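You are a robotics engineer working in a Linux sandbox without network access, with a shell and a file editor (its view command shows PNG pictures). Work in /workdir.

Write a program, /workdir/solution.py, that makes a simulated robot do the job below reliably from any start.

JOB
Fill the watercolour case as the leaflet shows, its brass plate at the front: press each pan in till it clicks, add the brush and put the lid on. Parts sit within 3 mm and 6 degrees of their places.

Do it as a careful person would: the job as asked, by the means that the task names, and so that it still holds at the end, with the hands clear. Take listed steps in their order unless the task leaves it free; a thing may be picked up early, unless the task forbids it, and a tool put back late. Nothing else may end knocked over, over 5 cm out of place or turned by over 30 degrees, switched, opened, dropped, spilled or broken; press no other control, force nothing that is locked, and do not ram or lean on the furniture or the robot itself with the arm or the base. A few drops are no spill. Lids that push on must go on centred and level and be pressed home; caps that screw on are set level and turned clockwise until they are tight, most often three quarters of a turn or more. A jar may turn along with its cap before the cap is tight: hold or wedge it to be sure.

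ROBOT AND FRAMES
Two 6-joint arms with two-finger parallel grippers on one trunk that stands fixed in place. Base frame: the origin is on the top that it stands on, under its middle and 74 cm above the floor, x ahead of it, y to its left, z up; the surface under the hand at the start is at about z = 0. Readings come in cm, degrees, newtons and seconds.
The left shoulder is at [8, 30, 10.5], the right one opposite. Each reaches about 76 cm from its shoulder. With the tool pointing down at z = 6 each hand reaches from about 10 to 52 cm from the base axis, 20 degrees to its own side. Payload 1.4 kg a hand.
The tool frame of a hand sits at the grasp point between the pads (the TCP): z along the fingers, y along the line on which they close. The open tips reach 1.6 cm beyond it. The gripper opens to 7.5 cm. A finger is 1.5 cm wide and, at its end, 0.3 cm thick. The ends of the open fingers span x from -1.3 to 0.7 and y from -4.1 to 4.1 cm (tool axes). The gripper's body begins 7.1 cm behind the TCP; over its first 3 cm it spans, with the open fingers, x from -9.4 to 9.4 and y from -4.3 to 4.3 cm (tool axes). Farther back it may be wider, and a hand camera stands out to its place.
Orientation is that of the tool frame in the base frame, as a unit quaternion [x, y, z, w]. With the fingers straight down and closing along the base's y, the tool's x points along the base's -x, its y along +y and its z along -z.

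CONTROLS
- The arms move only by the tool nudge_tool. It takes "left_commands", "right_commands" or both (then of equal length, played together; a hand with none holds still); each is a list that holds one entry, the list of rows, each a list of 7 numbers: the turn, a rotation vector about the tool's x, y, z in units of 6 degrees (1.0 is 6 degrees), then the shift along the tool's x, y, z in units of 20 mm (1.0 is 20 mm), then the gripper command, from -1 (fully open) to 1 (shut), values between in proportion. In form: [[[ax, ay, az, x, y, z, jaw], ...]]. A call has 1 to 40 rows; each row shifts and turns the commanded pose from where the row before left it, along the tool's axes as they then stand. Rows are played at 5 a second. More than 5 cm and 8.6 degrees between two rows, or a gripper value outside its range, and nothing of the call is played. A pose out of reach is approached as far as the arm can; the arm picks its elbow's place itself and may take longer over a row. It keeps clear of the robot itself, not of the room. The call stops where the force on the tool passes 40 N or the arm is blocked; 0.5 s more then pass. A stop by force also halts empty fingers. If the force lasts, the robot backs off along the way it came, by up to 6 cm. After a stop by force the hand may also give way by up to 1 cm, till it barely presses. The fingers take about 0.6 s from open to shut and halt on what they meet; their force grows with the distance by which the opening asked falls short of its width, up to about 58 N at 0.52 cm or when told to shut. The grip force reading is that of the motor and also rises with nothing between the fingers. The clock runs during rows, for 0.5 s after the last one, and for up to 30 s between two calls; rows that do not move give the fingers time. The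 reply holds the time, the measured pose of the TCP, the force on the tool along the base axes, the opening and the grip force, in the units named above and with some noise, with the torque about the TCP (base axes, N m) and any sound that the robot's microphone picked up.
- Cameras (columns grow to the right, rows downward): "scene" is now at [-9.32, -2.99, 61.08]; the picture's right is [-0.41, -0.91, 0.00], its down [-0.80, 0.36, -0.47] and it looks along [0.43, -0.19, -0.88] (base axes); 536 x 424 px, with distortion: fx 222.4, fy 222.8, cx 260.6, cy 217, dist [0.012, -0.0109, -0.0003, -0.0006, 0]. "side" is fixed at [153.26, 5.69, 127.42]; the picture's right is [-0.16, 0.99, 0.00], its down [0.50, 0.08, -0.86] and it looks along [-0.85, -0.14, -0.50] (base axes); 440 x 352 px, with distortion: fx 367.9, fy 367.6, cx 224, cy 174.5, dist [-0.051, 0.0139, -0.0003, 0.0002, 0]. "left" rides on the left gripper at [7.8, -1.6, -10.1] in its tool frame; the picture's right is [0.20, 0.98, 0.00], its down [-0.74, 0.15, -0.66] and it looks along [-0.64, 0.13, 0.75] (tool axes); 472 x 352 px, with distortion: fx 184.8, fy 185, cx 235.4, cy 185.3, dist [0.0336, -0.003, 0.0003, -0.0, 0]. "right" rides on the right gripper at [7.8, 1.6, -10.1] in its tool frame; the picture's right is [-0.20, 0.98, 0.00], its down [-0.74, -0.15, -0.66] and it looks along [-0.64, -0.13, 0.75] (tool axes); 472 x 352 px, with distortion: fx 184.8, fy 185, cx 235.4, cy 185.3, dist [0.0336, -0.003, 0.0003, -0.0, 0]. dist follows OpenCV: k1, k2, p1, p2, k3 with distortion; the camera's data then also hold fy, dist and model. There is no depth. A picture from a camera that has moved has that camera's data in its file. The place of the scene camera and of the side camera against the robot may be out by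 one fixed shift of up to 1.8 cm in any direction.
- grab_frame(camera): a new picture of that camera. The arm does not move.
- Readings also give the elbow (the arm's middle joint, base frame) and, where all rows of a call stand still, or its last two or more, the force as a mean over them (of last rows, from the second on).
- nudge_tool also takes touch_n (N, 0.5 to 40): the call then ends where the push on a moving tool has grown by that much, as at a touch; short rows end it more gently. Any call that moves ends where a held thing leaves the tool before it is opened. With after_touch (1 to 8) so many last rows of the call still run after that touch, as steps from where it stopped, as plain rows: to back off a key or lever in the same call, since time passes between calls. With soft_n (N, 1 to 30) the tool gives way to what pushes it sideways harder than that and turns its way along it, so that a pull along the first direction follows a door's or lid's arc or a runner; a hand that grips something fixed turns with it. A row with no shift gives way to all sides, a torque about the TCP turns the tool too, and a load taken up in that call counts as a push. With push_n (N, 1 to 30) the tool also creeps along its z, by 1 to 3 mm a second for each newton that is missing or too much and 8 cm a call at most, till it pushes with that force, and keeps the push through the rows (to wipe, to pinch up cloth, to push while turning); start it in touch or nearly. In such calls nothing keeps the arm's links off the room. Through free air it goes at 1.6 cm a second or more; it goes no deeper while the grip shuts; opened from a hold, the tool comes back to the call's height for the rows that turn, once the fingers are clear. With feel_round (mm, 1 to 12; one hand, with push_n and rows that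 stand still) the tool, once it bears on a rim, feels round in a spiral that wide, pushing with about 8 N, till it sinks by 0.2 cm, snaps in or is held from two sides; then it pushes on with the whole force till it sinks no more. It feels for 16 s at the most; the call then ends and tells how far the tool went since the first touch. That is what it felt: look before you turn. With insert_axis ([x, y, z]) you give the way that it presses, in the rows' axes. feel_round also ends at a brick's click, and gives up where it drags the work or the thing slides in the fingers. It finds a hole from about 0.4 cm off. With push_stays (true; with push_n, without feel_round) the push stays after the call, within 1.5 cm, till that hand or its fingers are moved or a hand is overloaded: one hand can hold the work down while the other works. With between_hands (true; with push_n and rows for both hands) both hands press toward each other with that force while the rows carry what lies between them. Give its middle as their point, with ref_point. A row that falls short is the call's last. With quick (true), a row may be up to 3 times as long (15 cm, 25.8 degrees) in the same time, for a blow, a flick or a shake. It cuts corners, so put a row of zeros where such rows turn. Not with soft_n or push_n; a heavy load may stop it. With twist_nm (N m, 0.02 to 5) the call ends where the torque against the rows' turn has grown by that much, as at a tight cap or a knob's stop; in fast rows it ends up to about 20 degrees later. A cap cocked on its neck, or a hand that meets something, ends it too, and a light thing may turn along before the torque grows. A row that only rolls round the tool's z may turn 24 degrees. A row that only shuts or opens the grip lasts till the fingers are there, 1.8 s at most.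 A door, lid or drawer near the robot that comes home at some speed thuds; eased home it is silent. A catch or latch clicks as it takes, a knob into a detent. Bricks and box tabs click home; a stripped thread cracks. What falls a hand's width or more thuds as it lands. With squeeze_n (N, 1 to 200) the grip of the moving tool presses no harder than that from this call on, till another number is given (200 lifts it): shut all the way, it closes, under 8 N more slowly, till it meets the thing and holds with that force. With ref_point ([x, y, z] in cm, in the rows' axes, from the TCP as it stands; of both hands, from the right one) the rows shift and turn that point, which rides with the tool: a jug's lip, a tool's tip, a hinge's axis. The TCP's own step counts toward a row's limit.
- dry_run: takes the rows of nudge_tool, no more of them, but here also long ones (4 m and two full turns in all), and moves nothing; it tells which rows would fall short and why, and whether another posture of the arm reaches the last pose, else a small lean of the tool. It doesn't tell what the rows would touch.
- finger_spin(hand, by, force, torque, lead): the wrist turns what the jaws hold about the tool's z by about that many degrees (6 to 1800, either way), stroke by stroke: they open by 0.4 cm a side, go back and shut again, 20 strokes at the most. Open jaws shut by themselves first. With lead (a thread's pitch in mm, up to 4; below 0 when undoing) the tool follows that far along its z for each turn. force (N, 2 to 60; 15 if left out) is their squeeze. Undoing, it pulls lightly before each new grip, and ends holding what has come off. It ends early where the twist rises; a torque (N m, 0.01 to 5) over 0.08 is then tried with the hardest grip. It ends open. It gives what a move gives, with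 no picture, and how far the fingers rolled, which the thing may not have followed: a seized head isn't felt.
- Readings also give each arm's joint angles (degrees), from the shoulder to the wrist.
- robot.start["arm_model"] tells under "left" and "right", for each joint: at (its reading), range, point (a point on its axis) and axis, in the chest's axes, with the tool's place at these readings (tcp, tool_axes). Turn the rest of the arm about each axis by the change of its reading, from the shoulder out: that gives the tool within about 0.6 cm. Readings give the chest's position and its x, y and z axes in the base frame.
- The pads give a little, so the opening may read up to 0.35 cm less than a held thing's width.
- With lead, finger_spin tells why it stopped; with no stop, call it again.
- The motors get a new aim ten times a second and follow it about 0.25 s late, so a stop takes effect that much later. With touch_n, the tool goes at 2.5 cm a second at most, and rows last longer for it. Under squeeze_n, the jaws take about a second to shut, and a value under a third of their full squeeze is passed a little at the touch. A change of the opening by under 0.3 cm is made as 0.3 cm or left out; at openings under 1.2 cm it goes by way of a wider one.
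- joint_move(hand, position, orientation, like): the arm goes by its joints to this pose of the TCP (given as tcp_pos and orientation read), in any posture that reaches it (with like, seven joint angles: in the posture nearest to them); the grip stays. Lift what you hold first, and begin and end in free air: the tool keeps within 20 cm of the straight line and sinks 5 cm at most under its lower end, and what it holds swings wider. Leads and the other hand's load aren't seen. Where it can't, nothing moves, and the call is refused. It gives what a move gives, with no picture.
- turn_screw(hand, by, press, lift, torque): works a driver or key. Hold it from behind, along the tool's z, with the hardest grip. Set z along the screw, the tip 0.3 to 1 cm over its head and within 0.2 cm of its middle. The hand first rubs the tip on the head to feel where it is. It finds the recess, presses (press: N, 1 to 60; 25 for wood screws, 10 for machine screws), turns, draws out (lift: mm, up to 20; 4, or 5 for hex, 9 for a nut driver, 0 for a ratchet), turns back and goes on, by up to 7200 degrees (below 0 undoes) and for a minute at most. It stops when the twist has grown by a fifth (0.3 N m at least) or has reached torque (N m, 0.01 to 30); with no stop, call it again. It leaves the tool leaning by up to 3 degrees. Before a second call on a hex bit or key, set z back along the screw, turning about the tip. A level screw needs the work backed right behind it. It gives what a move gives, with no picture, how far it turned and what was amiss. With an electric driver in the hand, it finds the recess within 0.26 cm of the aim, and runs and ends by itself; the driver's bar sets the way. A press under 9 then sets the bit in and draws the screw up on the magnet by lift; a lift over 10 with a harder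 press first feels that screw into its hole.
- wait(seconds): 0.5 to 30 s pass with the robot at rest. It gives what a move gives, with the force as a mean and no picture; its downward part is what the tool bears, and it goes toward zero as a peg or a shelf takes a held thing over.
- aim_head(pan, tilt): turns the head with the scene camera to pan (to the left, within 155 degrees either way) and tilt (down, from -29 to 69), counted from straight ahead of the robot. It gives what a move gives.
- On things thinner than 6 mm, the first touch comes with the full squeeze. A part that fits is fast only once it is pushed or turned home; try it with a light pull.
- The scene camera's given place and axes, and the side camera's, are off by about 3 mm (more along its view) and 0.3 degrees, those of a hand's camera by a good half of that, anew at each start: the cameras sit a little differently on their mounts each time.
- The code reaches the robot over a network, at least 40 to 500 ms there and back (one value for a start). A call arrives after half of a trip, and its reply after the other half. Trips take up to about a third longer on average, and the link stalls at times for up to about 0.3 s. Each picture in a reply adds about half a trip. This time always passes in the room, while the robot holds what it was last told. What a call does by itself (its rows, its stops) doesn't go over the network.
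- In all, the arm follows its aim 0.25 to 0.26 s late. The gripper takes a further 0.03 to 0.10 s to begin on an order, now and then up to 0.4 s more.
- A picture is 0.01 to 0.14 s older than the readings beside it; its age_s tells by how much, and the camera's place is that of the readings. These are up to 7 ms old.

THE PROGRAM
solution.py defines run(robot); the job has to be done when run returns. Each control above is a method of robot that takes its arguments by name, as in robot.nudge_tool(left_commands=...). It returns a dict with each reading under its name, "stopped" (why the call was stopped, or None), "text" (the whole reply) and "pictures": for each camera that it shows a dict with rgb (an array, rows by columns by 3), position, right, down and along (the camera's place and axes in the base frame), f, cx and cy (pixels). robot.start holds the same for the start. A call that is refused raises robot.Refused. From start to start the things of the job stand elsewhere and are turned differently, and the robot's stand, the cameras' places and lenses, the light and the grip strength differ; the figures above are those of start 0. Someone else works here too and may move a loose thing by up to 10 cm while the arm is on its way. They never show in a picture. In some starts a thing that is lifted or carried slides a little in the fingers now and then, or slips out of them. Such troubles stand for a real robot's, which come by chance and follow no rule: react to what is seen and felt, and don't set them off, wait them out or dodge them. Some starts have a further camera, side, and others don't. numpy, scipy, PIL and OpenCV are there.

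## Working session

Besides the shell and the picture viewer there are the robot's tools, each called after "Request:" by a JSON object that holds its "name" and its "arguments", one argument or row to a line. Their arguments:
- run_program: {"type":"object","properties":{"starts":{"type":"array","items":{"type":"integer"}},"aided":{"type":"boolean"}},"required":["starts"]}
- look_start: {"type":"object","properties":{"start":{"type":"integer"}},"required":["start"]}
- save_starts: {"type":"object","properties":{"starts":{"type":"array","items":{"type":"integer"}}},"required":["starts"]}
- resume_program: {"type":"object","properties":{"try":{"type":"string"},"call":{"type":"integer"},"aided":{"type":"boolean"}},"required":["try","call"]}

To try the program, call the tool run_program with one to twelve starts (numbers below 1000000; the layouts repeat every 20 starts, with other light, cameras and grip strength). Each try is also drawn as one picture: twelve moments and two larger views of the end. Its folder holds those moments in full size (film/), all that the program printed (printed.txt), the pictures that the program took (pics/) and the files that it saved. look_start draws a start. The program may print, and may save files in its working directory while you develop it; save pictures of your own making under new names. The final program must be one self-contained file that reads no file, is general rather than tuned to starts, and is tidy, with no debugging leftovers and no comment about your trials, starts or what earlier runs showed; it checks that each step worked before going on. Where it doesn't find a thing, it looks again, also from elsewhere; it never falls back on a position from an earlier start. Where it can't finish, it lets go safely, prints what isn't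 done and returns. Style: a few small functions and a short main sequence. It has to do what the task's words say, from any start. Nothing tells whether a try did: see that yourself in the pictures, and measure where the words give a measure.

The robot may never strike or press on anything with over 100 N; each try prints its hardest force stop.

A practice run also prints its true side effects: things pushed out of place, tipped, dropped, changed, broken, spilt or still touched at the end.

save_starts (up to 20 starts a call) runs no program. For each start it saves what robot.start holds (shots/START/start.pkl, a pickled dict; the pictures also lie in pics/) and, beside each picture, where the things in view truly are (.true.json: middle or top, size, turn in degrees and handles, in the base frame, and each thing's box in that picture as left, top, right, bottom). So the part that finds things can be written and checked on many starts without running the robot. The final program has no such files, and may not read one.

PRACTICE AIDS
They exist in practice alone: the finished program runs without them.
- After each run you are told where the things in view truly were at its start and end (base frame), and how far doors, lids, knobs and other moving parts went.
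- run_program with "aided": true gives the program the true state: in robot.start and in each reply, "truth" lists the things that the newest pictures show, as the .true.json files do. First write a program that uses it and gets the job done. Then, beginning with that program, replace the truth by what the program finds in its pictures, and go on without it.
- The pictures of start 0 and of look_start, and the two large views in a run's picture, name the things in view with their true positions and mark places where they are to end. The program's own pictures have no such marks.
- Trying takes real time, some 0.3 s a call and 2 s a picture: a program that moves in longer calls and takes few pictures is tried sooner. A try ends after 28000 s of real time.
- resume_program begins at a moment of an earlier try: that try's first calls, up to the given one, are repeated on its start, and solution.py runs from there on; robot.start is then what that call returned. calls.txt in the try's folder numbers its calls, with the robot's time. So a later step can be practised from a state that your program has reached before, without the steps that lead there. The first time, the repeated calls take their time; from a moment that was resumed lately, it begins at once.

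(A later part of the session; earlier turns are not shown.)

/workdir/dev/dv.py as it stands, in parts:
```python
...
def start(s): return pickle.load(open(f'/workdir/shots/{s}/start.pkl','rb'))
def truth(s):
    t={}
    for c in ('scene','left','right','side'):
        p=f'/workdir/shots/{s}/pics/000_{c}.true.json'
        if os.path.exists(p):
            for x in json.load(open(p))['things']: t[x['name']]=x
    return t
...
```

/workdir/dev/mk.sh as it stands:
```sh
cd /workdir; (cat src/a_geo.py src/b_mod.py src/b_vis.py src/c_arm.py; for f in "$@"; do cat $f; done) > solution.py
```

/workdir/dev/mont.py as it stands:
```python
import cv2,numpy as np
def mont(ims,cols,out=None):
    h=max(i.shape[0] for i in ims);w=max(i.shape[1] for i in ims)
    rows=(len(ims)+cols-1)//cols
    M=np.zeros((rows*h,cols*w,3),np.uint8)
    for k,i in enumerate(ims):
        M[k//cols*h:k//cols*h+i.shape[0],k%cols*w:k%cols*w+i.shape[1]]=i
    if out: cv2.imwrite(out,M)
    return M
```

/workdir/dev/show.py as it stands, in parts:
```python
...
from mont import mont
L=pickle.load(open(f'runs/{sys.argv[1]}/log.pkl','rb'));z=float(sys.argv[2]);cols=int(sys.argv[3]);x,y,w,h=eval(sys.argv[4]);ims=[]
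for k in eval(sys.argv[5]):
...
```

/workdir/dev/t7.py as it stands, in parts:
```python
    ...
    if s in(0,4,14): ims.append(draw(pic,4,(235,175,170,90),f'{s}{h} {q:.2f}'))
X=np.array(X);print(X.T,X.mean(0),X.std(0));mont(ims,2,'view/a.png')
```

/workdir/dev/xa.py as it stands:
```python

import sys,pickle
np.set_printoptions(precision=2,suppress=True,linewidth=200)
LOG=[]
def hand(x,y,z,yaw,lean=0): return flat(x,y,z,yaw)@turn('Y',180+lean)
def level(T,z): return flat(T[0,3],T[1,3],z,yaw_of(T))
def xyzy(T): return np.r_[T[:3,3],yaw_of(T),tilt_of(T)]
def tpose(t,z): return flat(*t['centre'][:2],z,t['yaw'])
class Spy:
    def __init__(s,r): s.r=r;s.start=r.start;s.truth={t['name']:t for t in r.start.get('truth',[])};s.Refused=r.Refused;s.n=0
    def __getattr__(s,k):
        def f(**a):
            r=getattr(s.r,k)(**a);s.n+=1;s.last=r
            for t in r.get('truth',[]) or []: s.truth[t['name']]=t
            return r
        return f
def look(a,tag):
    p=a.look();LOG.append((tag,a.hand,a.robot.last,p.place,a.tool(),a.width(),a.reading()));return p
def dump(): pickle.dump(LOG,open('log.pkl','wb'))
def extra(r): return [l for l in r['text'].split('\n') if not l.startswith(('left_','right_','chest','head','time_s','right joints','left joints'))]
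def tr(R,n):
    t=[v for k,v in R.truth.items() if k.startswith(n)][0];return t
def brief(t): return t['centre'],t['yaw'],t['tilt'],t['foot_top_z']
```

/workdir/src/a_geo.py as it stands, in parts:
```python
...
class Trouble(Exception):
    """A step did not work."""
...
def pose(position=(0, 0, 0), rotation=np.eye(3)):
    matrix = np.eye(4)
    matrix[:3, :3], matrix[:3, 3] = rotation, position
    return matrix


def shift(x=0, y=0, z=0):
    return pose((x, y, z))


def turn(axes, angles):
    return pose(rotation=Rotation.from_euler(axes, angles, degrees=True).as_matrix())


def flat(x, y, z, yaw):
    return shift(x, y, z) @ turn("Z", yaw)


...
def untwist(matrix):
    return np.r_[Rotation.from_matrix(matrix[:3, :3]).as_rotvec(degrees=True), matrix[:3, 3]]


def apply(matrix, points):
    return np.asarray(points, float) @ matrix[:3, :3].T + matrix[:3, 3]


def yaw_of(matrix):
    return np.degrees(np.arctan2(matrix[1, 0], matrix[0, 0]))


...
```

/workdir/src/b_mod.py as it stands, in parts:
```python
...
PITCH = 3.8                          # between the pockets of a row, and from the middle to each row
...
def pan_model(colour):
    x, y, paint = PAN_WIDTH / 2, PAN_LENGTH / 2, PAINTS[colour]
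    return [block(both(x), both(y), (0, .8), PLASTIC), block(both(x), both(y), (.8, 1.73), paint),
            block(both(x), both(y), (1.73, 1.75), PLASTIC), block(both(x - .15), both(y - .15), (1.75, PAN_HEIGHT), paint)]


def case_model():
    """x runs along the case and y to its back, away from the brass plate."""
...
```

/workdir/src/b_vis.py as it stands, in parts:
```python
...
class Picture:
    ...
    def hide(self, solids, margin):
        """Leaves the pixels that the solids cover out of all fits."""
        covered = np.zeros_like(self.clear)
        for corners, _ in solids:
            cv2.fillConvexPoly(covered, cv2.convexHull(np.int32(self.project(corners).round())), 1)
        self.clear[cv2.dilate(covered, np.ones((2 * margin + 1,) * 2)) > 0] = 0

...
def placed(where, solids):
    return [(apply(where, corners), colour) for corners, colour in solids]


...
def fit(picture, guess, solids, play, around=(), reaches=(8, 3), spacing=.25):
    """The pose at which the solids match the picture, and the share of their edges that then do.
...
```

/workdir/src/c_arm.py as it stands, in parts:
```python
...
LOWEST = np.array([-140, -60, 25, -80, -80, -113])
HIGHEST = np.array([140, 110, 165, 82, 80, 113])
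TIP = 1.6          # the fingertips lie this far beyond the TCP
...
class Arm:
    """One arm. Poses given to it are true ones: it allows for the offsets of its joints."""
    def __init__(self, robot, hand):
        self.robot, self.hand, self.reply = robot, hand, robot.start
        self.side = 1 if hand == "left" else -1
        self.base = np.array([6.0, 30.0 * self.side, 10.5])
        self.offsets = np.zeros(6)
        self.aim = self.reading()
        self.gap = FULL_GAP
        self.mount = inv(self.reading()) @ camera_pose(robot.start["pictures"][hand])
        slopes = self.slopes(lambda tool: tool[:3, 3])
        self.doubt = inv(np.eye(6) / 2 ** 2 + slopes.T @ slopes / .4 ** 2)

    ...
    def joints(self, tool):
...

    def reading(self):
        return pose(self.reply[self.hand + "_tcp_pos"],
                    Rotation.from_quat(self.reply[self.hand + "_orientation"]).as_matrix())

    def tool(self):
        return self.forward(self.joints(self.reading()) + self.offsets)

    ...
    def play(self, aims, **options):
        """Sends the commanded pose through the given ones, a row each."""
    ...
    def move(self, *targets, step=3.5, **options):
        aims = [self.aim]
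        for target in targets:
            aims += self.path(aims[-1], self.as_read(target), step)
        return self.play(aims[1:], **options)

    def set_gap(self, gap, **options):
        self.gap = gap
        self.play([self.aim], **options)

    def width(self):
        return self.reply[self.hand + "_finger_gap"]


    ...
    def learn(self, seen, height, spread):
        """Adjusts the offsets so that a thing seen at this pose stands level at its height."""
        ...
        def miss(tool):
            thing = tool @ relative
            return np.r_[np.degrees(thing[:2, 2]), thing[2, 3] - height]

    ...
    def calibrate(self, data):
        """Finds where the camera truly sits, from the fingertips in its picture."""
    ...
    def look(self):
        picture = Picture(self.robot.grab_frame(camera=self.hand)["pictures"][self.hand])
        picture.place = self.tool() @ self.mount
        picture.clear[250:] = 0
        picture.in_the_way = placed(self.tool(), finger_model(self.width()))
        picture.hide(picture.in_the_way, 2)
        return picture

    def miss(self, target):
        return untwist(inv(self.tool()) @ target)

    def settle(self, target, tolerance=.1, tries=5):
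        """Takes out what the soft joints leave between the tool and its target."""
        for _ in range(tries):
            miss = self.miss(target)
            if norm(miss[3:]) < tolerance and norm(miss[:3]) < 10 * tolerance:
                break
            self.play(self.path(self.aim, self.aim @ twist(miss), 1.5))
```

View /workdir/runs/007_start10/film.png

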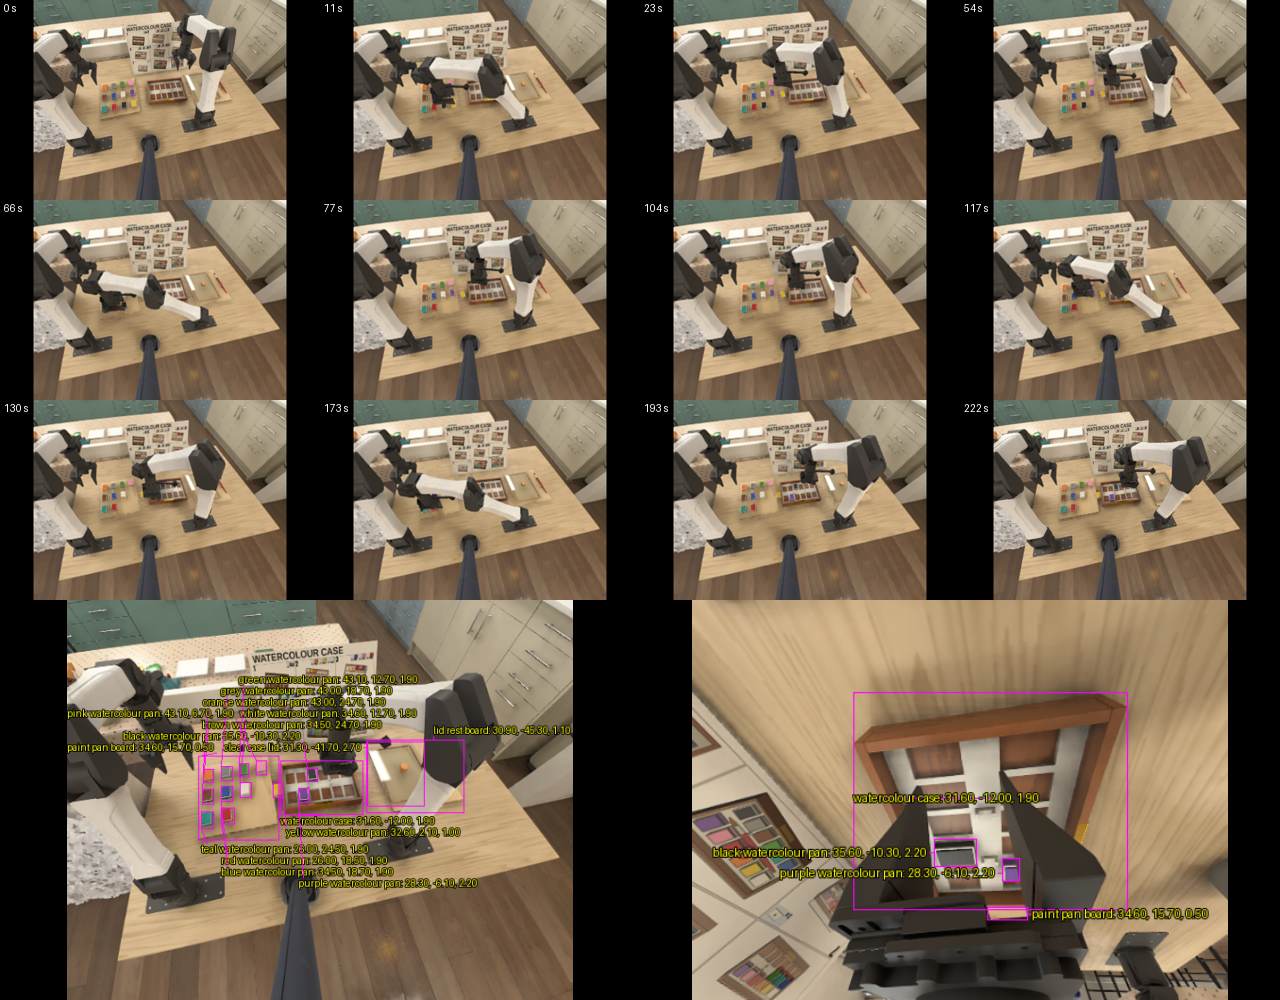

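```bash
cd /workdir && cat > dev/sh2.py <<'E'
import sys
from dv import *
L=pickle.load(open(f'runs/{sys.argv[1]}/log.pkl','rb'));z=float(sys.argv[2]);cols=int(sys.argv[3]);x,y,w,h=eval(sys.argv[4]);ims=[]
for k in eval(sys.argv[5]):
    tag,c,g=L[k][:3];im=g['pictures'][c]['rgb'][...,::-1]
    if c in('left','right'): im=im[::-1,::-1]
    im=cv2.resize(np.ascontiguousarray(im[y:y+h,x:x+w]),None,fx=z,fy=z,interpolation=cv2.INTER_CUBIC)
    cv2.putText(im,f'{k} {tag}',(5,20),0,.7,(0,255,255),2);ims.append(im)
mont(ims,cols,'view/a.png')
E
python3 dev/sh2.py 007_start10 2 4 "(130,120,220,150)" "range(2,20)"; python3 - <<'E'
import pickle,numpy as np
np.set_printoptions(precision=2,suppress=True)
L=pickle.load(open('/workdir/runs/007_start10/log.pkl','rb'))
for i,l in enumerate(L[:20]): print(i,l[0],l[4][:3,3],l[6][:3,3],l[5])
E
sed -n 10,24p runs/007_start10/calls.txt
```

```text
0 cal [ 31.89 -16.74   9.13] [ 31.89 -16.74   9.13] 7.49
1 cal [ 31.86 -16.46   8.95] [ 31.91 -16.32   8.8 ] 7.49
2 hover [26.3   5.67  7.75] [26.44  5.89  7.78] 6.19
3 over [ 35.68 -10.54   5.31] [ 35.8  -10.4    5.24] 0.0
4 over [ 35.78 -11.56   4.67] [ 36.01 -11.32   4.59] 0.0
5 pre [ 35.63 -11.83   3.92] [ 35.89 -11.56   3.83] 0.0
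6 in [ 35.68 -11.76   3.24] [ 35.94 -11.49   3.16] 0.0
7 up [ 35.36 -12.     7.82] [ 35.62 -11.73   7.71] 5.17
8 hover [27.16  9.75  8.12] [27.42 10.18  8.16] 6.19
9 over [ 36.75 -16.35   5.07] [ 37.03 -16.11   4.98] 4.33
10 over [ 35.52 -14.7    4.55] [ 35.77 -14.45   4.4 ] 4.33
11 pre [ 35.31 -14.74   3.9 ] [ 35.53 -14.5    3.71] 4.33
12 in [ 35.56 -14.76   3.35] [ 35.78 -14.53   3.17] 4.33
13 up [ 35.05 -15.32   8.29] [ 35.28 -15.08   8.07] 5.24
14 hover [35.44  3.6   8.67] [35.76  3.94  8.62] 6.23
15 over [ 28.45 -12.39   6.2 ] [ 28.6  -12.09   5.99] 4.33
16 over [ 28.03 -10.4    4.62] [ 28.2  -10.05   4.45] 4.33
17 pre [ 28.07 -10.28   3.96] [28.24 -9.93  3.79] 4.33
18 in [ 28.14 -10.32   3.45] [28.31 -9.97  3.29] 4.33
19 up [ 28.07 -10.44   8.67] [ 28.24 -10.09   8.48] 5.17
10 12.6 s nudge_tool
11 13.7 s nudge_tool
12 14.7 s nudge_tool
13 15.7 s nudge_tool
14 16.6 s nudge_tool
15 17.6 s nudge_tool
16 19.5 s nudge_tool
17 21.1 s nudge_tool
18 23.5 s nudge_tool
19 25.2 s nudge_tool
20 25.5 s grab_frame
21 26.6 s nudge_tool
22 26.9 s grab_frame
23 28.0 s nudge_tool
24 29.0 s nudge_tool
```

View /workdir/view/a.png

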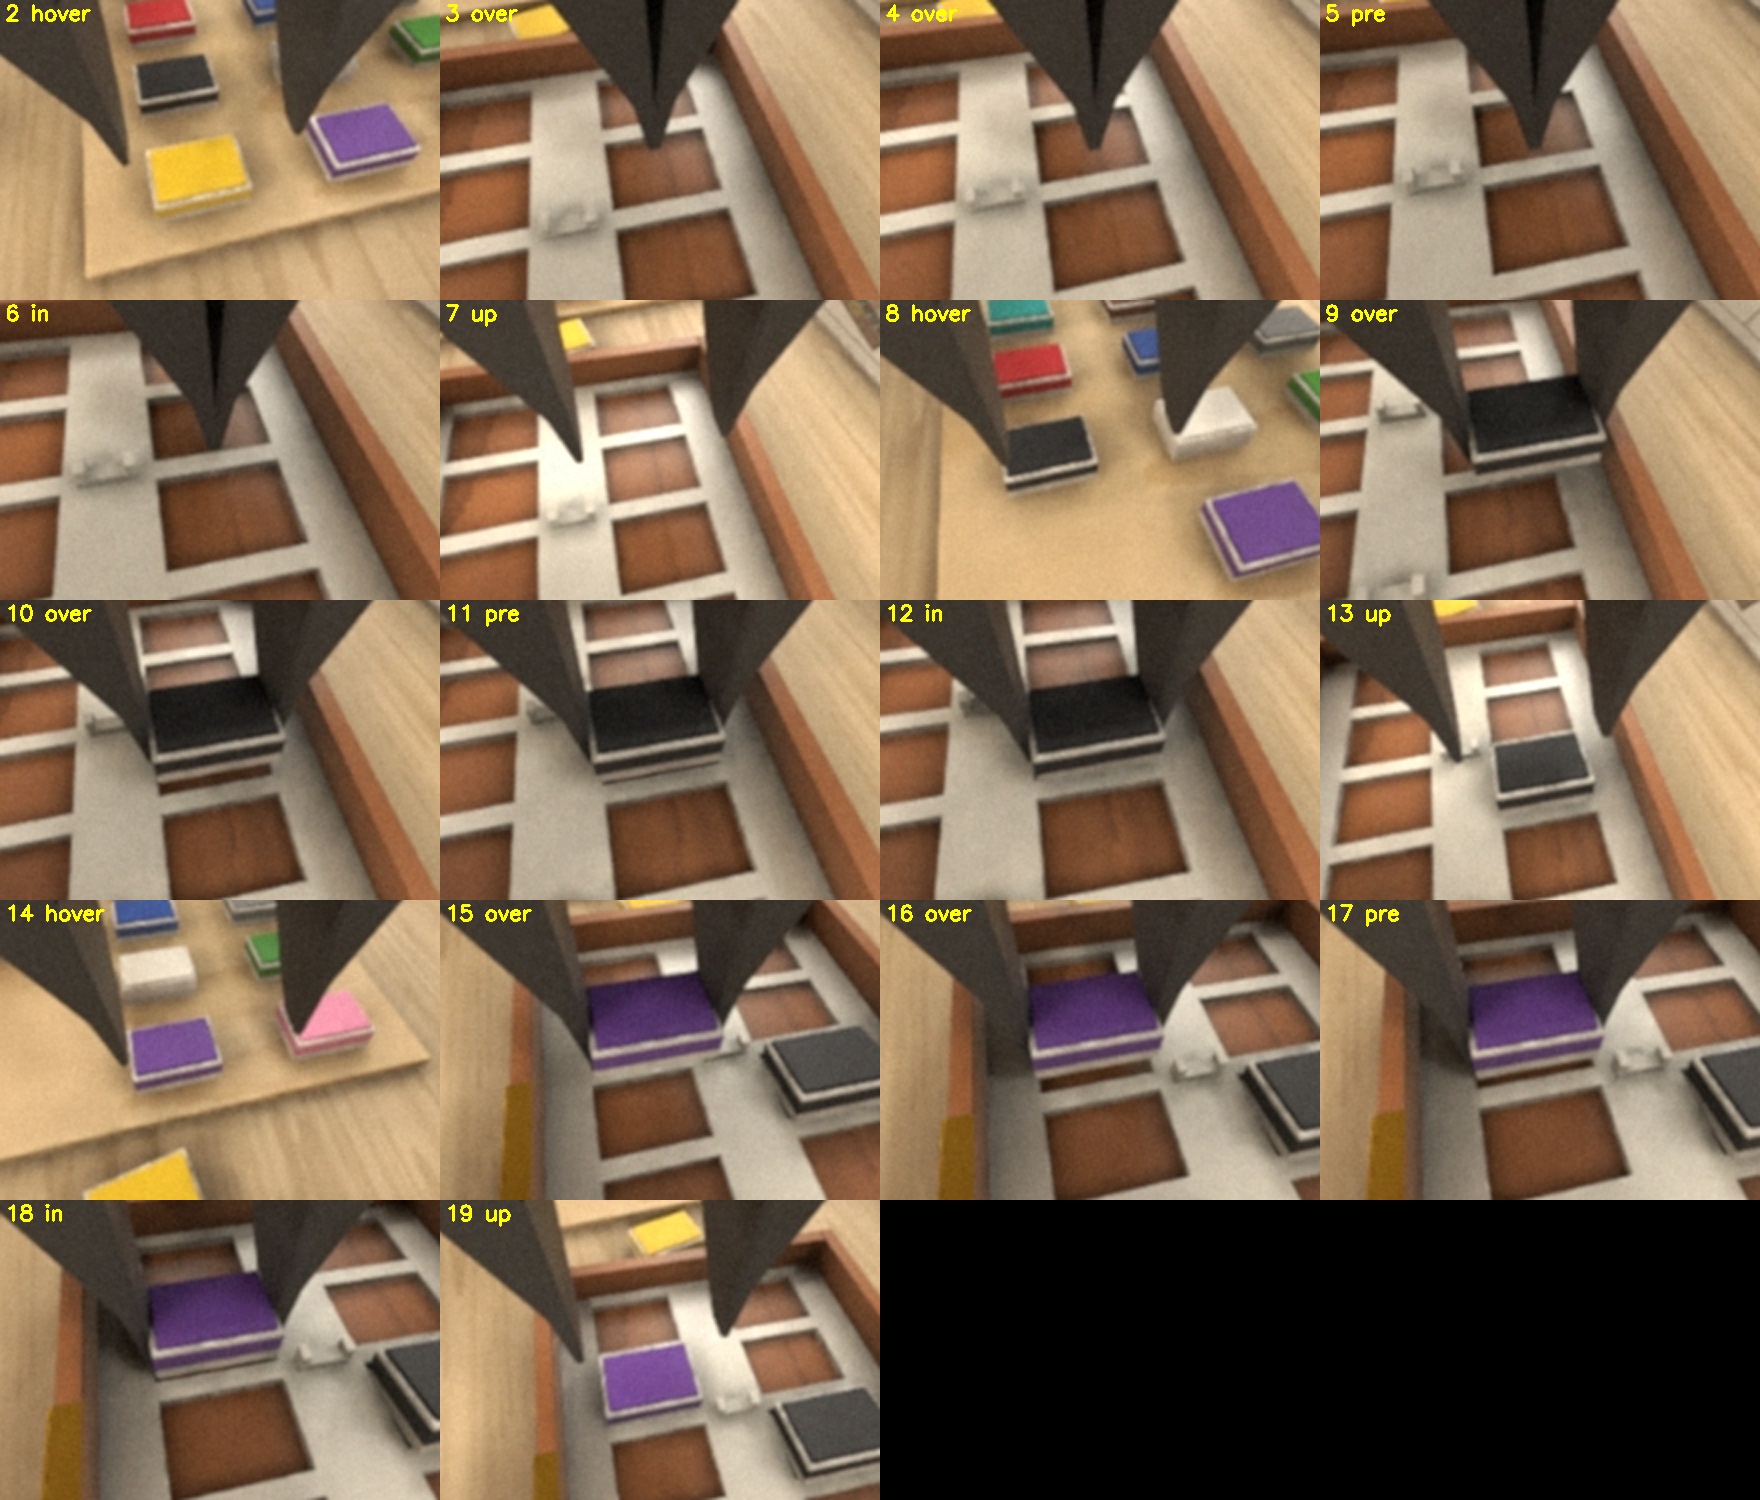

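```bash
cd /workdir && python3 - <<'E'
s=open('dev/xa.py').read()
s=s.replace('''            for t in r.get('truth',[]) or []: s.truth[t['name']]=t
''','''            for t in r.get('truth',[]) or []: s.truth[t['name']]=t
            if k=='nudge_tool':
                h='left' if 'left_commands' in a else 'right';rows=a[h+'_commands'][0]
                s.f.write(f"{s.n} t{r['time_s']} {h} n{len(rows)} { {k:v for k,v in a.items() if 'commands' not in k} } p{r[h+'_tcp_pos']} F{r[h+'_contact_force']} g{r[h+'_finger_gap']} {r['stopped']} {extra(r)}\\n");s.f.flush()
''').replace("s.n=0","s.n=0;s.f=open('trace.txt','w')")
open('dev/xa.py','w').write(s)
s=open('src/c_arm.py').read()
s=s.replace('''    def reading(self):''','''    def reaches(self, tool):
        q = self.joints(tool) - self.offsets
        return np.all((LOWEST < q) & (q < HIGHEST))

    def reading(self):''')
open('src/c_arm.py','w').write(s)
E
cat > dev/e5.py <<'E'
def up(a,T):
    for lean in range(0,-45,-3):
        if a.reaches(T@turn('Y',lean)): return T@turn('Y',lean)
    raise Trouble('reach')
def run(robot):
    sys.stdout=open('out.txt','w',buffering=1)
    R=Spy(robot);a=Arm(R,'right');print(a.calibrate(robot.start['pictures']['right']))
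    case=tpose(tr(R,'watercolour case'),0);CM=case_model();yaw=yaw_of(case)%180
    for dy in(-50,0):
        a.move(hand(*case[:2,3],9,yaw+dy));p=look(a,'cal');T,q=fit(p,case,CM,(4,4,4,1.5,1.5,1.5),reaches=(20,8,3));T2=a.learn(T,0,(.3,.3,.1));print('cal',q,xyzy(T),xyzy(T2),a.offsets);case=level(T2,0)
    seated=[]
    for col,slot,mode in (('yellow',(-1.5,1),0),('black',(-.5,1),1),('purple',(-1.5,-1),2),('pink',(.5,1),3),('white',(.5,-1),4)):
        P=tpose(tr(R,col),.9);PM=pan_model(col);gy=yaw_of(P)%180
        for lean in range(0,-40,-5):
            if a.reaches(hand(*P[:2,3],5.5,gy,lean)): break
        def grip(T): return flat(*T[:2,3],T[2,3]+1.0,yaw_of(T)%180)@turn('Y',180+lean)@shift(z=-TIP)
        G=grip(P);a.gap=6.2
        a.move(up(a,shift(z=4.5)@G),shift(z=2)@G)
        for h in (1.2,0):
            p=look(a,'hover');T,q=fit(p,P,PM,(3,3,6,1,1,.6),reaches=(12,4,3),spacing=.15);T2=a.learn(T,.9,(2,2,.15));print(col,lean,q,xyzy(T),xyzy(T2),xyzy(P),a.offsets)
            P=T2;G=grip(T2);a.settle(shift(z=h)@G,.15);print('miss',a.miss(shift(z=h)@G))
        a.set_gap(0,squeeze_n=25);print(a.width());held=inv(a.tool())@T2;print(untwist(held))
        S=shift(slot[0]*PITCH,slot[1]*PITCH,1.2)
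        if (inv(case@S)@hand(0,0,0,yaw)@held)[0,0]<0: S=S@turn('Z',180)
        a.move(shift(z=2)@G,up(a,shift(z=5)@G),up(a,shift(z=4.5)@case@S@inv(held)));a.move(shift(z=2.5)@case@S@inv(held),step=1)
        if a.width()<3: print('lost');a.move(up(a,shift(z=4.5)@case@S@inv(held)));continue
        for h in (1.4,.9):
            p=look(a,'over');T,q=fit(p,a.tool()@held,PM,(2,2,2,.3,.1,.3),placed(case,CM),reaches=(8,3),spacing=.12);held=inv(a.tool())@T
            p.hide(placed(T,PM),2);C,qc=fit(p,case,CM+seated,(2,2,2,1,1,1),reaches=(12,3,3));C=a.learn(C,0,(.3,.3,.1));case=C
            print(' held',q,untwist(held),'case',qc,xyzy(C),'rel',untwist(inv(case@S)@a.tool()@held))
            off=shift(*[(0,0),(0,0),(.15,0),(0,.15),(-.2,-.2)][mode],h)
            a.settle(case@S@off@inv(held),.08,4);print('  rel',untwist(inv(case@S)@a.tool()@held))
        p=look(a,'pre');print(brief(tr(R,col)),apply(tpose(tr(R,'watercolour case'),0),S[:3,3]))
        if mode==0:
            for i in range(8):
                a.play([shift(z=-.4)@a.aim]);print('  push',untwist(inv(case@S)@a.tool()@held),a.reply['right_contact_force'],extra(a.reply))
        axis=(inv(a.tool())[:3,:3]@[0,0,-1]).tolist()
        a.play([a.aim]*3,push_n=20,feel_round=4,insert_axis=axis);print('  feel',R.n,a.reply['time_s'],untwist(inv(case@S)@a.tool()@held),a.reply['right_contact_force'],extra(a.reply),a.reply['stopped'],set(a.reply)-set(robot.start))
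        p=look(a,'in');print(brief(tr(R,col)),brief(tr(R,'watercolour case')))
        for i in range(6):
            if a.reply['right_contact_force'][2]<4: break
            a.play([shift(z=.7)@a.aim]);print('  ease',untwist(inv(case@S)@a.tool()@held),a.reply['right_contact_force'],extra(a.reply))
        a.set_gap(5.2);a.play([shift(z=k)@a.aim for k in(1,2,3,4,5,6)]);print(a.tool()[:3,3],a.aim[:3,3]);look(a,'up');print(brief(tr(R,col)))
        a.reply=R.joint_move(hand='right',position=[30,-18,10],orientation=Rotation.from_matrix(hand(0,0,0,yaw)[:3,:3]).as_quat().tolist());a.aim=pose([30,-18,10],hand(0,0,0,yaw)[:3,:3])
        seated+=placed(S,PM)
    dump()
E
sh dev/mk.sh dev/xa.py dev/e5.py; python3 -c "import solution"
```

```text
(no output)
```

Request:
{"name": "run_program", "arguments": {
  "starts": [10],
  "aided": true
}}

```text
start 10: the program ran to its end; ended at 249 s after 157 calls; force stops 0; side effects: none; picture: runs/008_start10/film.png
truly, at the start (base frame, cm): watercolour case middle [31.8, -16.6, 1.9], turned -94.0 degrees; round watercolour brush middle [30.8, -55.2, 2.2], turned -91.0 degrees; clear case lid middle [30.9, -42.5, 2.7], turned -1.0 degrees; teal watercolour pan middle [25.9, 23.9, 1.9], turned -89.0 degrees; red watercolour pan middle [26.0, 17.9, 1.9], turned -89.0 degrees; black watercolour pan middle [26.1, 11.9, 1.9], turned -89.0 degrees; yellow watercolour pan middle [26.3, 5.9, 1.9], turned -89.0 degrees; brown watercolour pan middle [34.3, 24.1, 1.9], turned -89.0 degrees; blue watercolour pan middle [34.5, 18.1, 1.9], turned -89.0 degrees; white watercolour pan middle [34.6, 12.1, 1.9], turned -89.0 degrees; purple watercolour pan middle [34.8, 6.1, 1.9], turned -89.0 degrees; orange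 watercolour pan middle [42.8, 24.3, 1.9], turned -89.0 degrees; grey watercolour pan middle [43.0, 18.3, 1.9], turned -89.0 degrees; green watercolour pan middle [43.1, 12.3, 1.9], turned -89.0 degrees; pink watercolour pan middle [43.3, 6.3, 1.9], turned -89.0 degrees; paint pan board middle [34.6, 15.1, 0.5], turned -89.0 degrees
truly, at the end (base frame, cm): watercolour case middle [31.8, -16.6, 1.9], turned -94.0 degrees; clear case lid middle [30.9, -42.5, 2.7], turned -1.0 degrees; teal watercolour pan middle [25.9, 23.9, 1.9], turned -89.0 degrees; red watercolour pan middle [26.0, 17.9, 1.9], turned -89.0 degrees; black watercolour pan middle [35.8, -15.0, 2.2], turned -94.0 degrees; yellow watercolour pan middle [36.1, -11.2, 2.3], turned -94.0 degrees; brown watercolour pan middle [34.3, 24.1, 1.9], turned -89.0 degrees; blue watercolour pan middle [34.5, 18.1, 1.9], turned -89.0 degrees; white watercolour pan middle [27.9, -18.3, 2.2], turned -94.0 degrees; purple watercolour pan middle [28.5, -10.8, 2.4], turned -94.0 degrees; orange watercolour pan middle [42.8, 24.3, 1.9], turned -89.0 degrees; grey watercolour pan middle [43.0, 18.3, 1.9], turned -89.0 degrees; green watercolour pan middle [43.1, 12.3, 1.9], turned -89.0 degrees; pink watercolour pan middle [35.5, -18.8, 2.2], turned -94.0 degrees; paint pan board middle [34.6, 15.1, 0.5], turned -89.0 degrees; lid rest board middle [30.9, -45.3, 1.1], turned -91.0 degrees
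```

```bash
cd /workdir && cat runs/008_start10/out.txt | cut -c1-330; grep -v "None \[\]" runs/008_start10/trace.txt
```

```text
True
cal 0.8843861740166865 [ 31.91 -16.    -0.11 -92.43   1.77] [ 31.75 -16.41  -0.01 -91.92   0.08] [ 0.56  0.65 -0.85  1.3   1.29  0.07]
cal 0.9188405797101449 [ 31.84 -16.09   0.02 -91.79   0.45] [ 31.77 -16.15  -0.   -91.95   0.2 ] [ 0.52  0.79 -0.94  1.51  1.28  0.19]
yellow 0 0.9370932754880694 [ 25.73   6.63   0.69 -86.62   0.81] [ 25.67   6.52   0.82 -86.58   0.85] [ 26.3   5.9   0.9 -89.    0. ] [ 0.53  0.34 -0.48  1.45  1.28  0.16]
miss [-0.14  0.11  0.01  0.14  0.04  0.02]
yellow 0 0.9025974025974026 [ 25.66   6.53   0.9  -86.47   1.24] [ 25.66   6.53   0.9  -86.45   1.21] [ 25.67   6.52   0.82 -86.58   0.85] [ 0.53  0.34 -0.47  1.46  1.3   0.15]
miss [ 0.03  0.08  0.14  0.06 -0.03  0.07]
4.33
[179.62   0.35   1.84   0.06  -0.07   2.67]
 held 0.868632707774799 [-179.72   -0.56   -2.03   -0.01   -0.03    2.71] case 0.9471413160733549 [ 31.75 -16.53  -0.   -92.17   0.11] rel [-0.03 -0.01  0.08 -0.56 -0.24  2.5 ]
  rel [ 0.11 -0.   -0.08  0.02 -0.    1.34]
 held 0.8445040214477212 [-179.63   -0.75   -2.28    0.07   -0.04    2.56] case 0.946058091286307 [ 31.74 -16.52   0.   -92.2    0.03] rel [ 0.27  0.18 -0.18  0.1   0.01  1.5 ]
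  rel [ 0.03 -0.07 -0.01 -0.02 -0.01  0.82]
([36.1, -11.3, 3.1], -94.0, 1, [2.1, 4.1]) [ 35.99 -11.18   1.2 ]
  push [ 0.03 -0.07 -0.01 -0.02  0.02  0.64] [-0.2, 0.0, 1.1] []
  push [ 0.03 -0.07 -0.01 -0.06  0.01  0.23] [0.7, 0.4, 1.4] []
  push [ 0.03 -0.07 -0.01 -0.1   0.03 -0.02] [0.9, -1.5, 4.8] []
  push [ 0.19  0.1  -0.02 -0.14  0.02 -0.04] [2.3, 2.1, 6.1] []
  push [ 0.2  -0.06 -0.01 -0.14  0.01 -0.06] [2.9, 3.2, 8.8] []
  push [ 0.45 -0.14 -0.17 -0.06  0.04 -0.12] [3.0, 4.3, 11.7] []
  push [ 0.61  0.03 -0.17 -0.06  0.03 -0.15] [1.7, 3.1, 12.7] []
  push [ 0.94 -0.29 -0.08 -0.07  0.06 -0.17] [1.9, 3.0, 13.5] []
  feel 37 54.4 [ 1.6  -0.43  0.34 -0.16 -0.01 -0.17] [-2.0, 0.2, 9.8] ['the right tool went since the first touch: [-0.03, 0.02, 0.0]'] None {'right_mean force', "right joints allow a turn about the tool's z of", 'the right tool went since the first touch', 'left_mean force'}
([36.1, -11.2, 2.2], -94.0, 2, [1.2, 3.3]) ([31.8, -16.6, 1.9], -94.0, 0, [0.0, 3.8])
  ease [ 1.52 -0.51  0.18 -0.12  0.02 -0.1 ] [-4.1, -3.0, 5.1] []
  ease [ 1.45 -0.6   0.18 -0.11 -0.02 -0.07] [-2.8, -2.3, 1.6] []
[ 35.44 -10.75   7.96] [ 35.9  -10.62   8.33]
([36.1, -11.2, 2.3], -94.0, 0, [1.3, 3.2])
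black -5 0.9099307159353349 [ 25.48  12.5    0.87 -87.02   2.45] [ 25.47  12.47   0.88 -87.09   2.43] [ 26.1  11.9   0.9 -89.    0. ] [ 0.5   0.29 -0.35  1.53  1.23  0.2 ]
miss [-0.01 -0.28  0.22 -0.    0.02 -0.12]
black -5 0.8909512761020881 [ 25.45  12.46   1.04 -86.3    1.87] [ 25.45  12.45   0.97 -86.26   1.78] [ 25.47  12.47   0.88 -87.09   2.43] [ 0.51  0.4  -0.4   1.56  1.24  0.17]
miss [ 0.22  0.2   0.14  0.02 -0.1  -0.05]
4.33
[179.69   0.39  -5.46   0.08  -0.05   2.57]
 held 0.8360655737704918 [-179.45   -0.32    3.46   -0.04   -0.03    2.7 ] case 0.9211956521739131 [ 31.65 -16.56  -0.05 -92.69   0.09] rel [ 0.39  1.58 -0.13 -0.49  0.06  2.61]
  rel [-0.28 -0.31  0.01  0.16 -0.05  1.2 ]
 held 0.9244712990936556 [-179.12   -0.56    1.49    0.15   -0.04    2.26] case 0.9025500910746812 [ 31.65 -16.54  -0.03 -92.66   0.1 ] rel [ 0.32  1.08 -0.15  0.36  0.02  1.67]
  rel [-0.32 -0.49 -0.19  0.13 -0.11  0.59]
([35.7, -15.1, 2.6], -94.0, 4, [1.5, 3.7]) [ 35.72 -14.97   1.2 ]
  feel 69 105.1 [ 0.26 -0.4  -0.84 -0.11  0.01  0.01] [-2.9, -1.6, 8.9] ['the right tool went since the first touch: [-0.02, 0.02, -0.12]'] None {'right_mean force', "right joints allow a turn about the tool's z of", 'the right tool went since the first touch', 'left_mean force'}
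([35.8, -15.0, 2.2], -95.0, 3, [1.2, 3.2]) ([31.8, -16.6, 1.9], -94.0, 0, [0.0, 3.8])
  ease [ 0.26 -0.4  -0.77 -0.11  0.01  0.05] [-6.4, -2.6, 5.0] []
  ease [ 0.26 -0.4  -0.6  -0.18 -0.03  0.09] [-2.2, -2.4, 2.1] []
[ 35.7  -14.45   8.15] [ 35.74 -14.65  11.45]
([35.8, -15.0, 2.2], -94.0, 0, [1.2, 3.1])
purple -5 0.8917748917748918 [ 34.17   6.65   0.84 -86.7    1.48] [ 34.17   6.64   0.87 -86.68   1.48] [ 34.8   6.1   0.9 -89.    0. ] [ 0.47  0.38 -0.58  1.68  1.27  0.5 ]
miss [ 0.2  -0.05  0.03  0.05 -0.06  0.03]
purple -5 0.906318082788671 [ 34.19   6.7    0.89 -86.9    1.9 ] [ 34.18   6.68   0.89 -86.89   1.87] [ 34.17   6.64   0.87 -86.68   1.48] [ 0.47  0.37 -0.56  1.69  1.28  0.49]
miss [ 0.05 -0.08  0.09  0.06  0.03 -0.13]
4.33
[-179.73   -0.14    4.8     0.11   -0.09    2.61]
 held 0.8477611940298507 [-179.54   -0.13    3.31    0.08   -0.06    2.37] case 0.8683602771362586 [ 31.75 -16.27   0.02 -92.6    0.11] rel [-0.08  1.2   0.05  0.03 -0.34  2.75]
  rel [0.28 0.08 0.15 0.14 0.07 1.44]
 held 0.8378378378378378 [-179.91    0.01    4.19    0.11   -0.05    2.35] case 0.8664092664092664 [ 31.72 -16.26   0.01 -92.36   0.04] rel [-0.11 -0.41  0.02  0.17  0.13  1.48]
  rel [-0.03 -0.32 -0.07  0.21  0.04  0.91]
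([28.5, -11.0, 3.2], -94.0, 2, [2.2, 4.2]) [ 28.41 -10.65   1.2 ]
  feel 95 148.8 [-1.39 -1.25 -0.26  0.1   0.12 -0.1 ] [-2.1, 2.8, 11.3] ['the right tool went since the first touch: [0.02, 0.19, -0.36]'] None {'right_mean force', "right joints allow a turn about the tool's z of", 'the right tool went since the first touch', 'left_mean force'}
([28.5, -10.8, 2.4], -94.0, 12, [1.2, 3.7]) ([31.8, -16.6, 1.9], -94.0, 0, [0.0, 3.8])
  ease [-1.47 -1.34 -0.26  0.12  0.13 -0.06] [-4.0, 2.4, 7.1] []
  ease [-1.64 -1.18 -0.26  0.13  0.1  -0.03] [-3.9, 1.4, 3.0] []
[ 28.73 -10.82   8.57] [ 28.38 -10.35  11.44]
([28.5, -10.8, 2.4], -94.0, 11, [1.2, 3.6])
pink -20 0.9101382488479263 [ 42.69   6.85   0.86 -86.81   1.66] [ 42.68   6.84   0.88 -86.89   1.65] [ 43.3   6.3   0.9 -89.    0. ] [ 0.47  0.3  -0.37  1.67  1.36  0.49]
miss [-0.09 -0.18  0.04  0.02  0.06 -0.01]
pink -20 0.8836104513064132 [ 42.74   6.92   1.07 -86.65   1.88] [ 42.73   6.89   0.98 -86.77   1.76] [ 42.68   6.84   0.88 -86.89   1.65] [ 0.46  0.41 -0.38  1.69  1.38  0.59]
miss [-0.29  0.12 -0.01  0.05  0.01 -0.06]
4.33
[-177.6    -0.19   28.94    0.32    0.02    2.46]
 held 0.8402555910543131 [177.53  -0.24 -28.52   0.44   0.04   2.49] case 0.7541456380677721 [ 31.54 -16.53  -0.05 -94.05   0.13] rel [-0.36  0.36  0.74 -0.31  0.25  2.91]
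  rel [ 0.13 -0.03  0.09  0.03  0.18  1.34]
 held 0.8745980707395499 [177.38  -0.49 -28.43   0.49   0.03   2.41] case 0.7546362339514978 [ 31.56 -16.52  -0.03 -94.33   0.08] rel [0.02 0.03 0.37 0.08 0.19 1.42]
  rel [-0.2   0.03 -0.01  0.01  0.17  0.75]
([35.7, -18.9, 2.9], -95.0, 2, [1.8, 3.9]) [ 35.46 -18.76   1.2 ]
  feel 123 196.1 [ 2.57  2.02  0.56 -0.18  0.57  0.26] [1.3, -0.6, 10.6] ['the right tool went since the first touch: [0.11, -0.08, -0.17]'] None {'right_mean force', "right joints allow a turn about the tool's z of", 'the right tool went since the first touch', 'left_mean force'}
([36.1, -18.8, 2.5], -95.0, 4, [1.4, 3.6]) ([31.8, -16.6, 1.9], -94.0, 0, [0.0, 3.8])
  ease [ 2.57  2.02  0.56 -0.17  0.57  0.3 ] [-0.7, -0.3, 4.3] []
  ease [ 2.24  1.83  0.54 -0.07  0.42  0.35] [-2.0, -0.5, -0.3] []
[ 34.59 -19.5    8.93] [ 35.99 -18.73  11.82]
([35.5, -18.8, 2.2], -94.0, 0, [1.2, 3.1])
white -15 0.7885304659498208 [ 34.    12.59   0.98 -88.38   1.37] [ 33.99  12.58   0.93 -88.29   1.32] [ 34.6  12.1   0.9 -89.    0. ] [ 0.32  0.54 -0.68  1.8   1.26  1.78]
miss [ 0.12 -0.16 -0.11  0.05 -0.01 -0.01]
white -15 0.5880281690140845 [ 33.98  12.87   0.76 -87.7    2.93] [ 33.98  12.86   0.82 -87.64   2.92] [ 33.99  12.58   0.93 -88.29   1.32] [ 0.32  0.44 -0.64  1.83  1.29  1.72]
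miss [-0.05 -0.14 -0.42  0.04  0.05  0.05]
4.33
[177.91  -0.24 -19.17   0.35  -0.04   2.43]
 held 0.5272727272727272 [178.46  -1.46 -18.02   0.15  -0.08   2.15] case 0.8437270726338958 [ 31.55 -16.42   0.02 -94.04   0.05] rel [ 0.7   1.08  0.34 -0.11  0.05  3.03]
  rel [-0.29 -0.54 -0.11 -0.1  -0.28  1.21]
 held 0.6193181818181818 [177.75  -1.86 -18.98   0.12  -0.15   2.23] case 0.7216349541930938 [ 31.49 -16.31   0.03 -93.89   0.13] rel [-0.86 -1.04  0.04 -0.06 -0.16  1.12]
  rel [-0.03  0.23 -0.06 -0.17 -0.25  0.94]
([27.5, -18.4, 3.4], -96.0, 2, [2.3, 4.4]) [ 27.88 -18.23   1.2 ]
  feel 151 243.3 [-2.72  0.79 -0.18 -0.29  0.02  0.13] [-0.4, 1.6, 9.0] ['the right tool went since the first touch: [0.18, 0.02, -0.09]'] None {'right_mean force', "right joints allow a turn about the tool's z of", 'the right tool went since the first touch', 'left_mean force'}
([27.9, -18.2, 2.6], -95.0, 2, [1.6, 3.7]) ([31.8, -16.6, 1.9], -94.0, 0, [0.0, 3.8])
  ease [-2.72  0.79 -0.18 -0.29  0.    0.19] [-0.9, 1.8, 1.6] []
[ 27.13 -18.37   8.64] [ 27.59 -17.47  11.1 ]
([27.9, -18.3, 2.2], -94.0, 0, [1.2, 3.1])
37 t54.4 right n3 {'push_n': 20, 'feel_round': 4, 'insert_axis': [-0.030829111643414116, 0.010483208621771054, 0.9994696934936398]} p[35.97, -10.35, 3.47] F[-2.0, 0.2, 9.8] g4.33 None ['the right tool went since the first touch: [-0.03, 0.02, 0.0]']
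69 t105.1 right n3 {'push_n': 20, 'feel_round': 4, 'insert_axis': [0.007600269859272745, -0.02240914039392575, 0.9997199939607448]} p[35.85, -14.29, 3.3] F[-2.9, -1.6, 8.9] g4.33 None ['the right tool went since the first touch: [-0.02, 0.02, -0.12]']
95 t148.8 right n3 {'push_n': 20, 'feel_round': 4, 'insert_axis': [0.04132636159949186, -0.0018248737390130377, 0.9991440344979218]} p[28.56, -10.01, 3.34] F[-2.1, 2.8, 11.3] g4.33 None ['the right tool went since the first touch: [0.02, 0.19, -0.36]']
123 t196.1 right n3 {'push_n': 20, 'feel_round': 4, 'insert_axis': [0.31220611680603916, 0.0027317647330664077, 0.950010462095201]} p[36.16, -18.6, 3.94] F[1.3, -0.6, 10.6] g4.33 None ['the right tool went since the first touch: [0.11, -0.08, -0.17]']
151 t243.3 right n3 {'push_n': 20, 'feel_round': 4, 'insert_axis': [0.21315706204808976, 0.017783205594806617, 0.976856092010384]} p[27.93, -17.6, 3.51] F[-0.4, 1.6, 9.0] g4.33 None ['the right tool went since the first touch: [0.18, 0.02, -0.09]']
```

```bash
cd /workdir && python3 - <<'E'
s=open('dev/xa.py').read()
s=s.replace("s.f=open('trace.txt','w')\n","""s.f=open('trace.txt','w')
    def restart(s):
        st=dict(s.wait(seconds=.5));st['pictures']={c:s.grab_frame(camera=c)['pictures'][c] for c in('left','right','scene')};s.start=st
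""")
open('dev/xa.py','w').write(s)
E
cat > dev/e6.py <<'E'
def run(robot):
    sys.stdout=open('out.txt','w',buffering=1)
    R=Spy(robot);R.restart();a=Arm(R,'right');a.gap=a.width();print(a.calibrate(R.start['pictures']['right']))
    a.offsets=np.array([.5,.7,-.9,1.5,1.3,.2])
    case=tpose(tr(R,'watercolour case'),0);CM=case_model();yaw=yaw_of(case)%180;true=case
    a.gap=1.5
    for col,slot,mode in (('black',(-.5,1),0),('yellow',(-1.5,1),1),('white',(.5,-1),2),('pink',(.5,1),3),('purple',(-1.5,-1),1)):
        S=shift(slot[0]*PITCH,slot[1]*PITCH,3.1+TIP)@turn('Z',yaw-yaw_of(true))@turn('Y',180)
        a.move(shift(z=2.5)@case@S)
        p=look(a,'over');C,qc=fit(p,case,CM,(2,2,2,1,1,1),reaches=(12,3,3));case=a.learn(C,0,(.3,.3,.1));print(col,qc,brief(tr(R,col)))
        a.settle(shift(z=.6)@case@S)
        if mode==0:
            for i in range(14):
                st=a.play([shift(z=-.6)@a.aim]);print('  push',a.miss(case@S),a.reply['right_contact_force'],extra(a.reply),st)
                if st or extra(a.reply): break
        else:
            a.play([a.aim]*(10,20,20)[mode-1],push_n=(20,30,12)[mode-1]);print('  pushn',a.miss(case@S),a.reply['right_contact_force'],extra(a.reply))
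        look(a,'in');print(brief(tr(R,col)),brief(tr(R,'watercolour case')))
        a.play([shift(z=k)@a.aim for k in(1,2,3,4,5,6,7)]);look(a,'up');print(brief(tr(R,col)),a.tool()[:3,3],a.aim[:3,3])
        a.reply=R.joint_move(hand='right',position=[30,-18,10],orientation=Rotation.from_matrix(hand(0,0,0,yaw)[:3,:3]).as_quat().tolist());a.aim=pose([30,-18,10],hand(0,0,0,yaw)[:3,:3])
    dump()
E
sh dev/mk.sh dev/xa.py dev/e6.py; python3 -c "import solution"
```

```text
(no output)
```

Request:
{"name": "resume_program", "arguments": {
  "try": "runs/008_start10",
  "call": 157,
  "aided": true
}}

```text
start 10: the program ran to its end; ended at 334 s after 77 calls; force stops 0; side effects: none; picture: runs/009_start10/film.png
truly, at the start (base frame, cm): watercolour case middle [31.8, -16.6, 1.9], turned -94.0 degrees; round watercolour brush middle [30.8, -55.2, 2.2], turned -91.0 degrees; clear case lid middle [30.9, -42.5, 2.7], turned -1.0 degrees; teal watercolour pan middle [25.9, 23.9, 1.9], turned -89.0 degrees; red watercolour pan middle [26.0, 17.9, 1.9], turned -89.0 degrees; black watercolour pan middle [26.1, 11.9, 1.9], turned -89.0 degrees; yellow watercolour pan middle [26.3, 5.9, 1.9], turned -89.0 degrees; brown watercolour pan middle [34.3, 24.1, 1.9], turned -89.0 degrees; blue watercolour pan middle [34.5, 18.1, 1.9], turned -89.0 degrees; white watercolour pan middle [34.6, 12.1, 1.9], turned -89.0 degrees; purple watercolour pan middle [34.8, 6.1, 1.9], turned -89.0 degrees; orange watercolour pan middle [42.8, 24.3, 1.9], turned -89.0 degrees; grey watercolour pan middle [43.0, 18.3, 1.9], turned -89.0 degrees; green watercolour pan middle [43.1, 12.3, 1.9], turned -89.0 degrees; pink watercolour pan middle [43.3, 6.3,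 1.9], turned -89.0 degrees; paint pan board middle [34.6, 15.1, 0.5], turned -89.0 degrees
truly, at the end (base frame, cm): watercolour case middle [31.8, -16.6, 1.9], turned -94.0 degrees; clear case lid middle [30.9, -42.5, 2.7], turned -1.0 degrees; teal watercolour pan middle [25.9, 23.9, 1.9], turned -89.0 degrees; red watercolour pan middle [26.0, 17.9, 1.9], turned -89.0 degrees; black watercolour pan middle [35.8, -15.0, 2.2], turned -94.0 degrees; yellow watercolour pan middle [36.1, -11.2, 2.2], turned -94.0 degrees; brown watercolour pan middle [34.3, 24.1, 1.9], turned -89.0 degrees; blue watercolour pan middle [34.5, 18.1, 1.9], turned -89.0 degrees; white watercolour pan middle [27.9, -18.3, 2.2], turned -94.0 degrees; purple watercolour pan middle [28.5, -10.9, 2.4], turned -94.0 degrees; orange watercolour pan middle [42.8, 24.3, 1.9], turned -89.0 degrees; grey watercolour pan middle [43.0, 18.3, 1.9], turned -89.0 degrees; green watercolour pan middle [43.1, 12.3, 1.9], turned -89.0 degrees; pink watercolour pan middle [35.5, -18.8, 2.2], turned -94.0 degrees; paint pan board middle [34.6, 15.1, 0.5], turned -89.0 degrees; lid rest board middle [30.9, -45.3, 1.1], turned -91.0 degrees
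```

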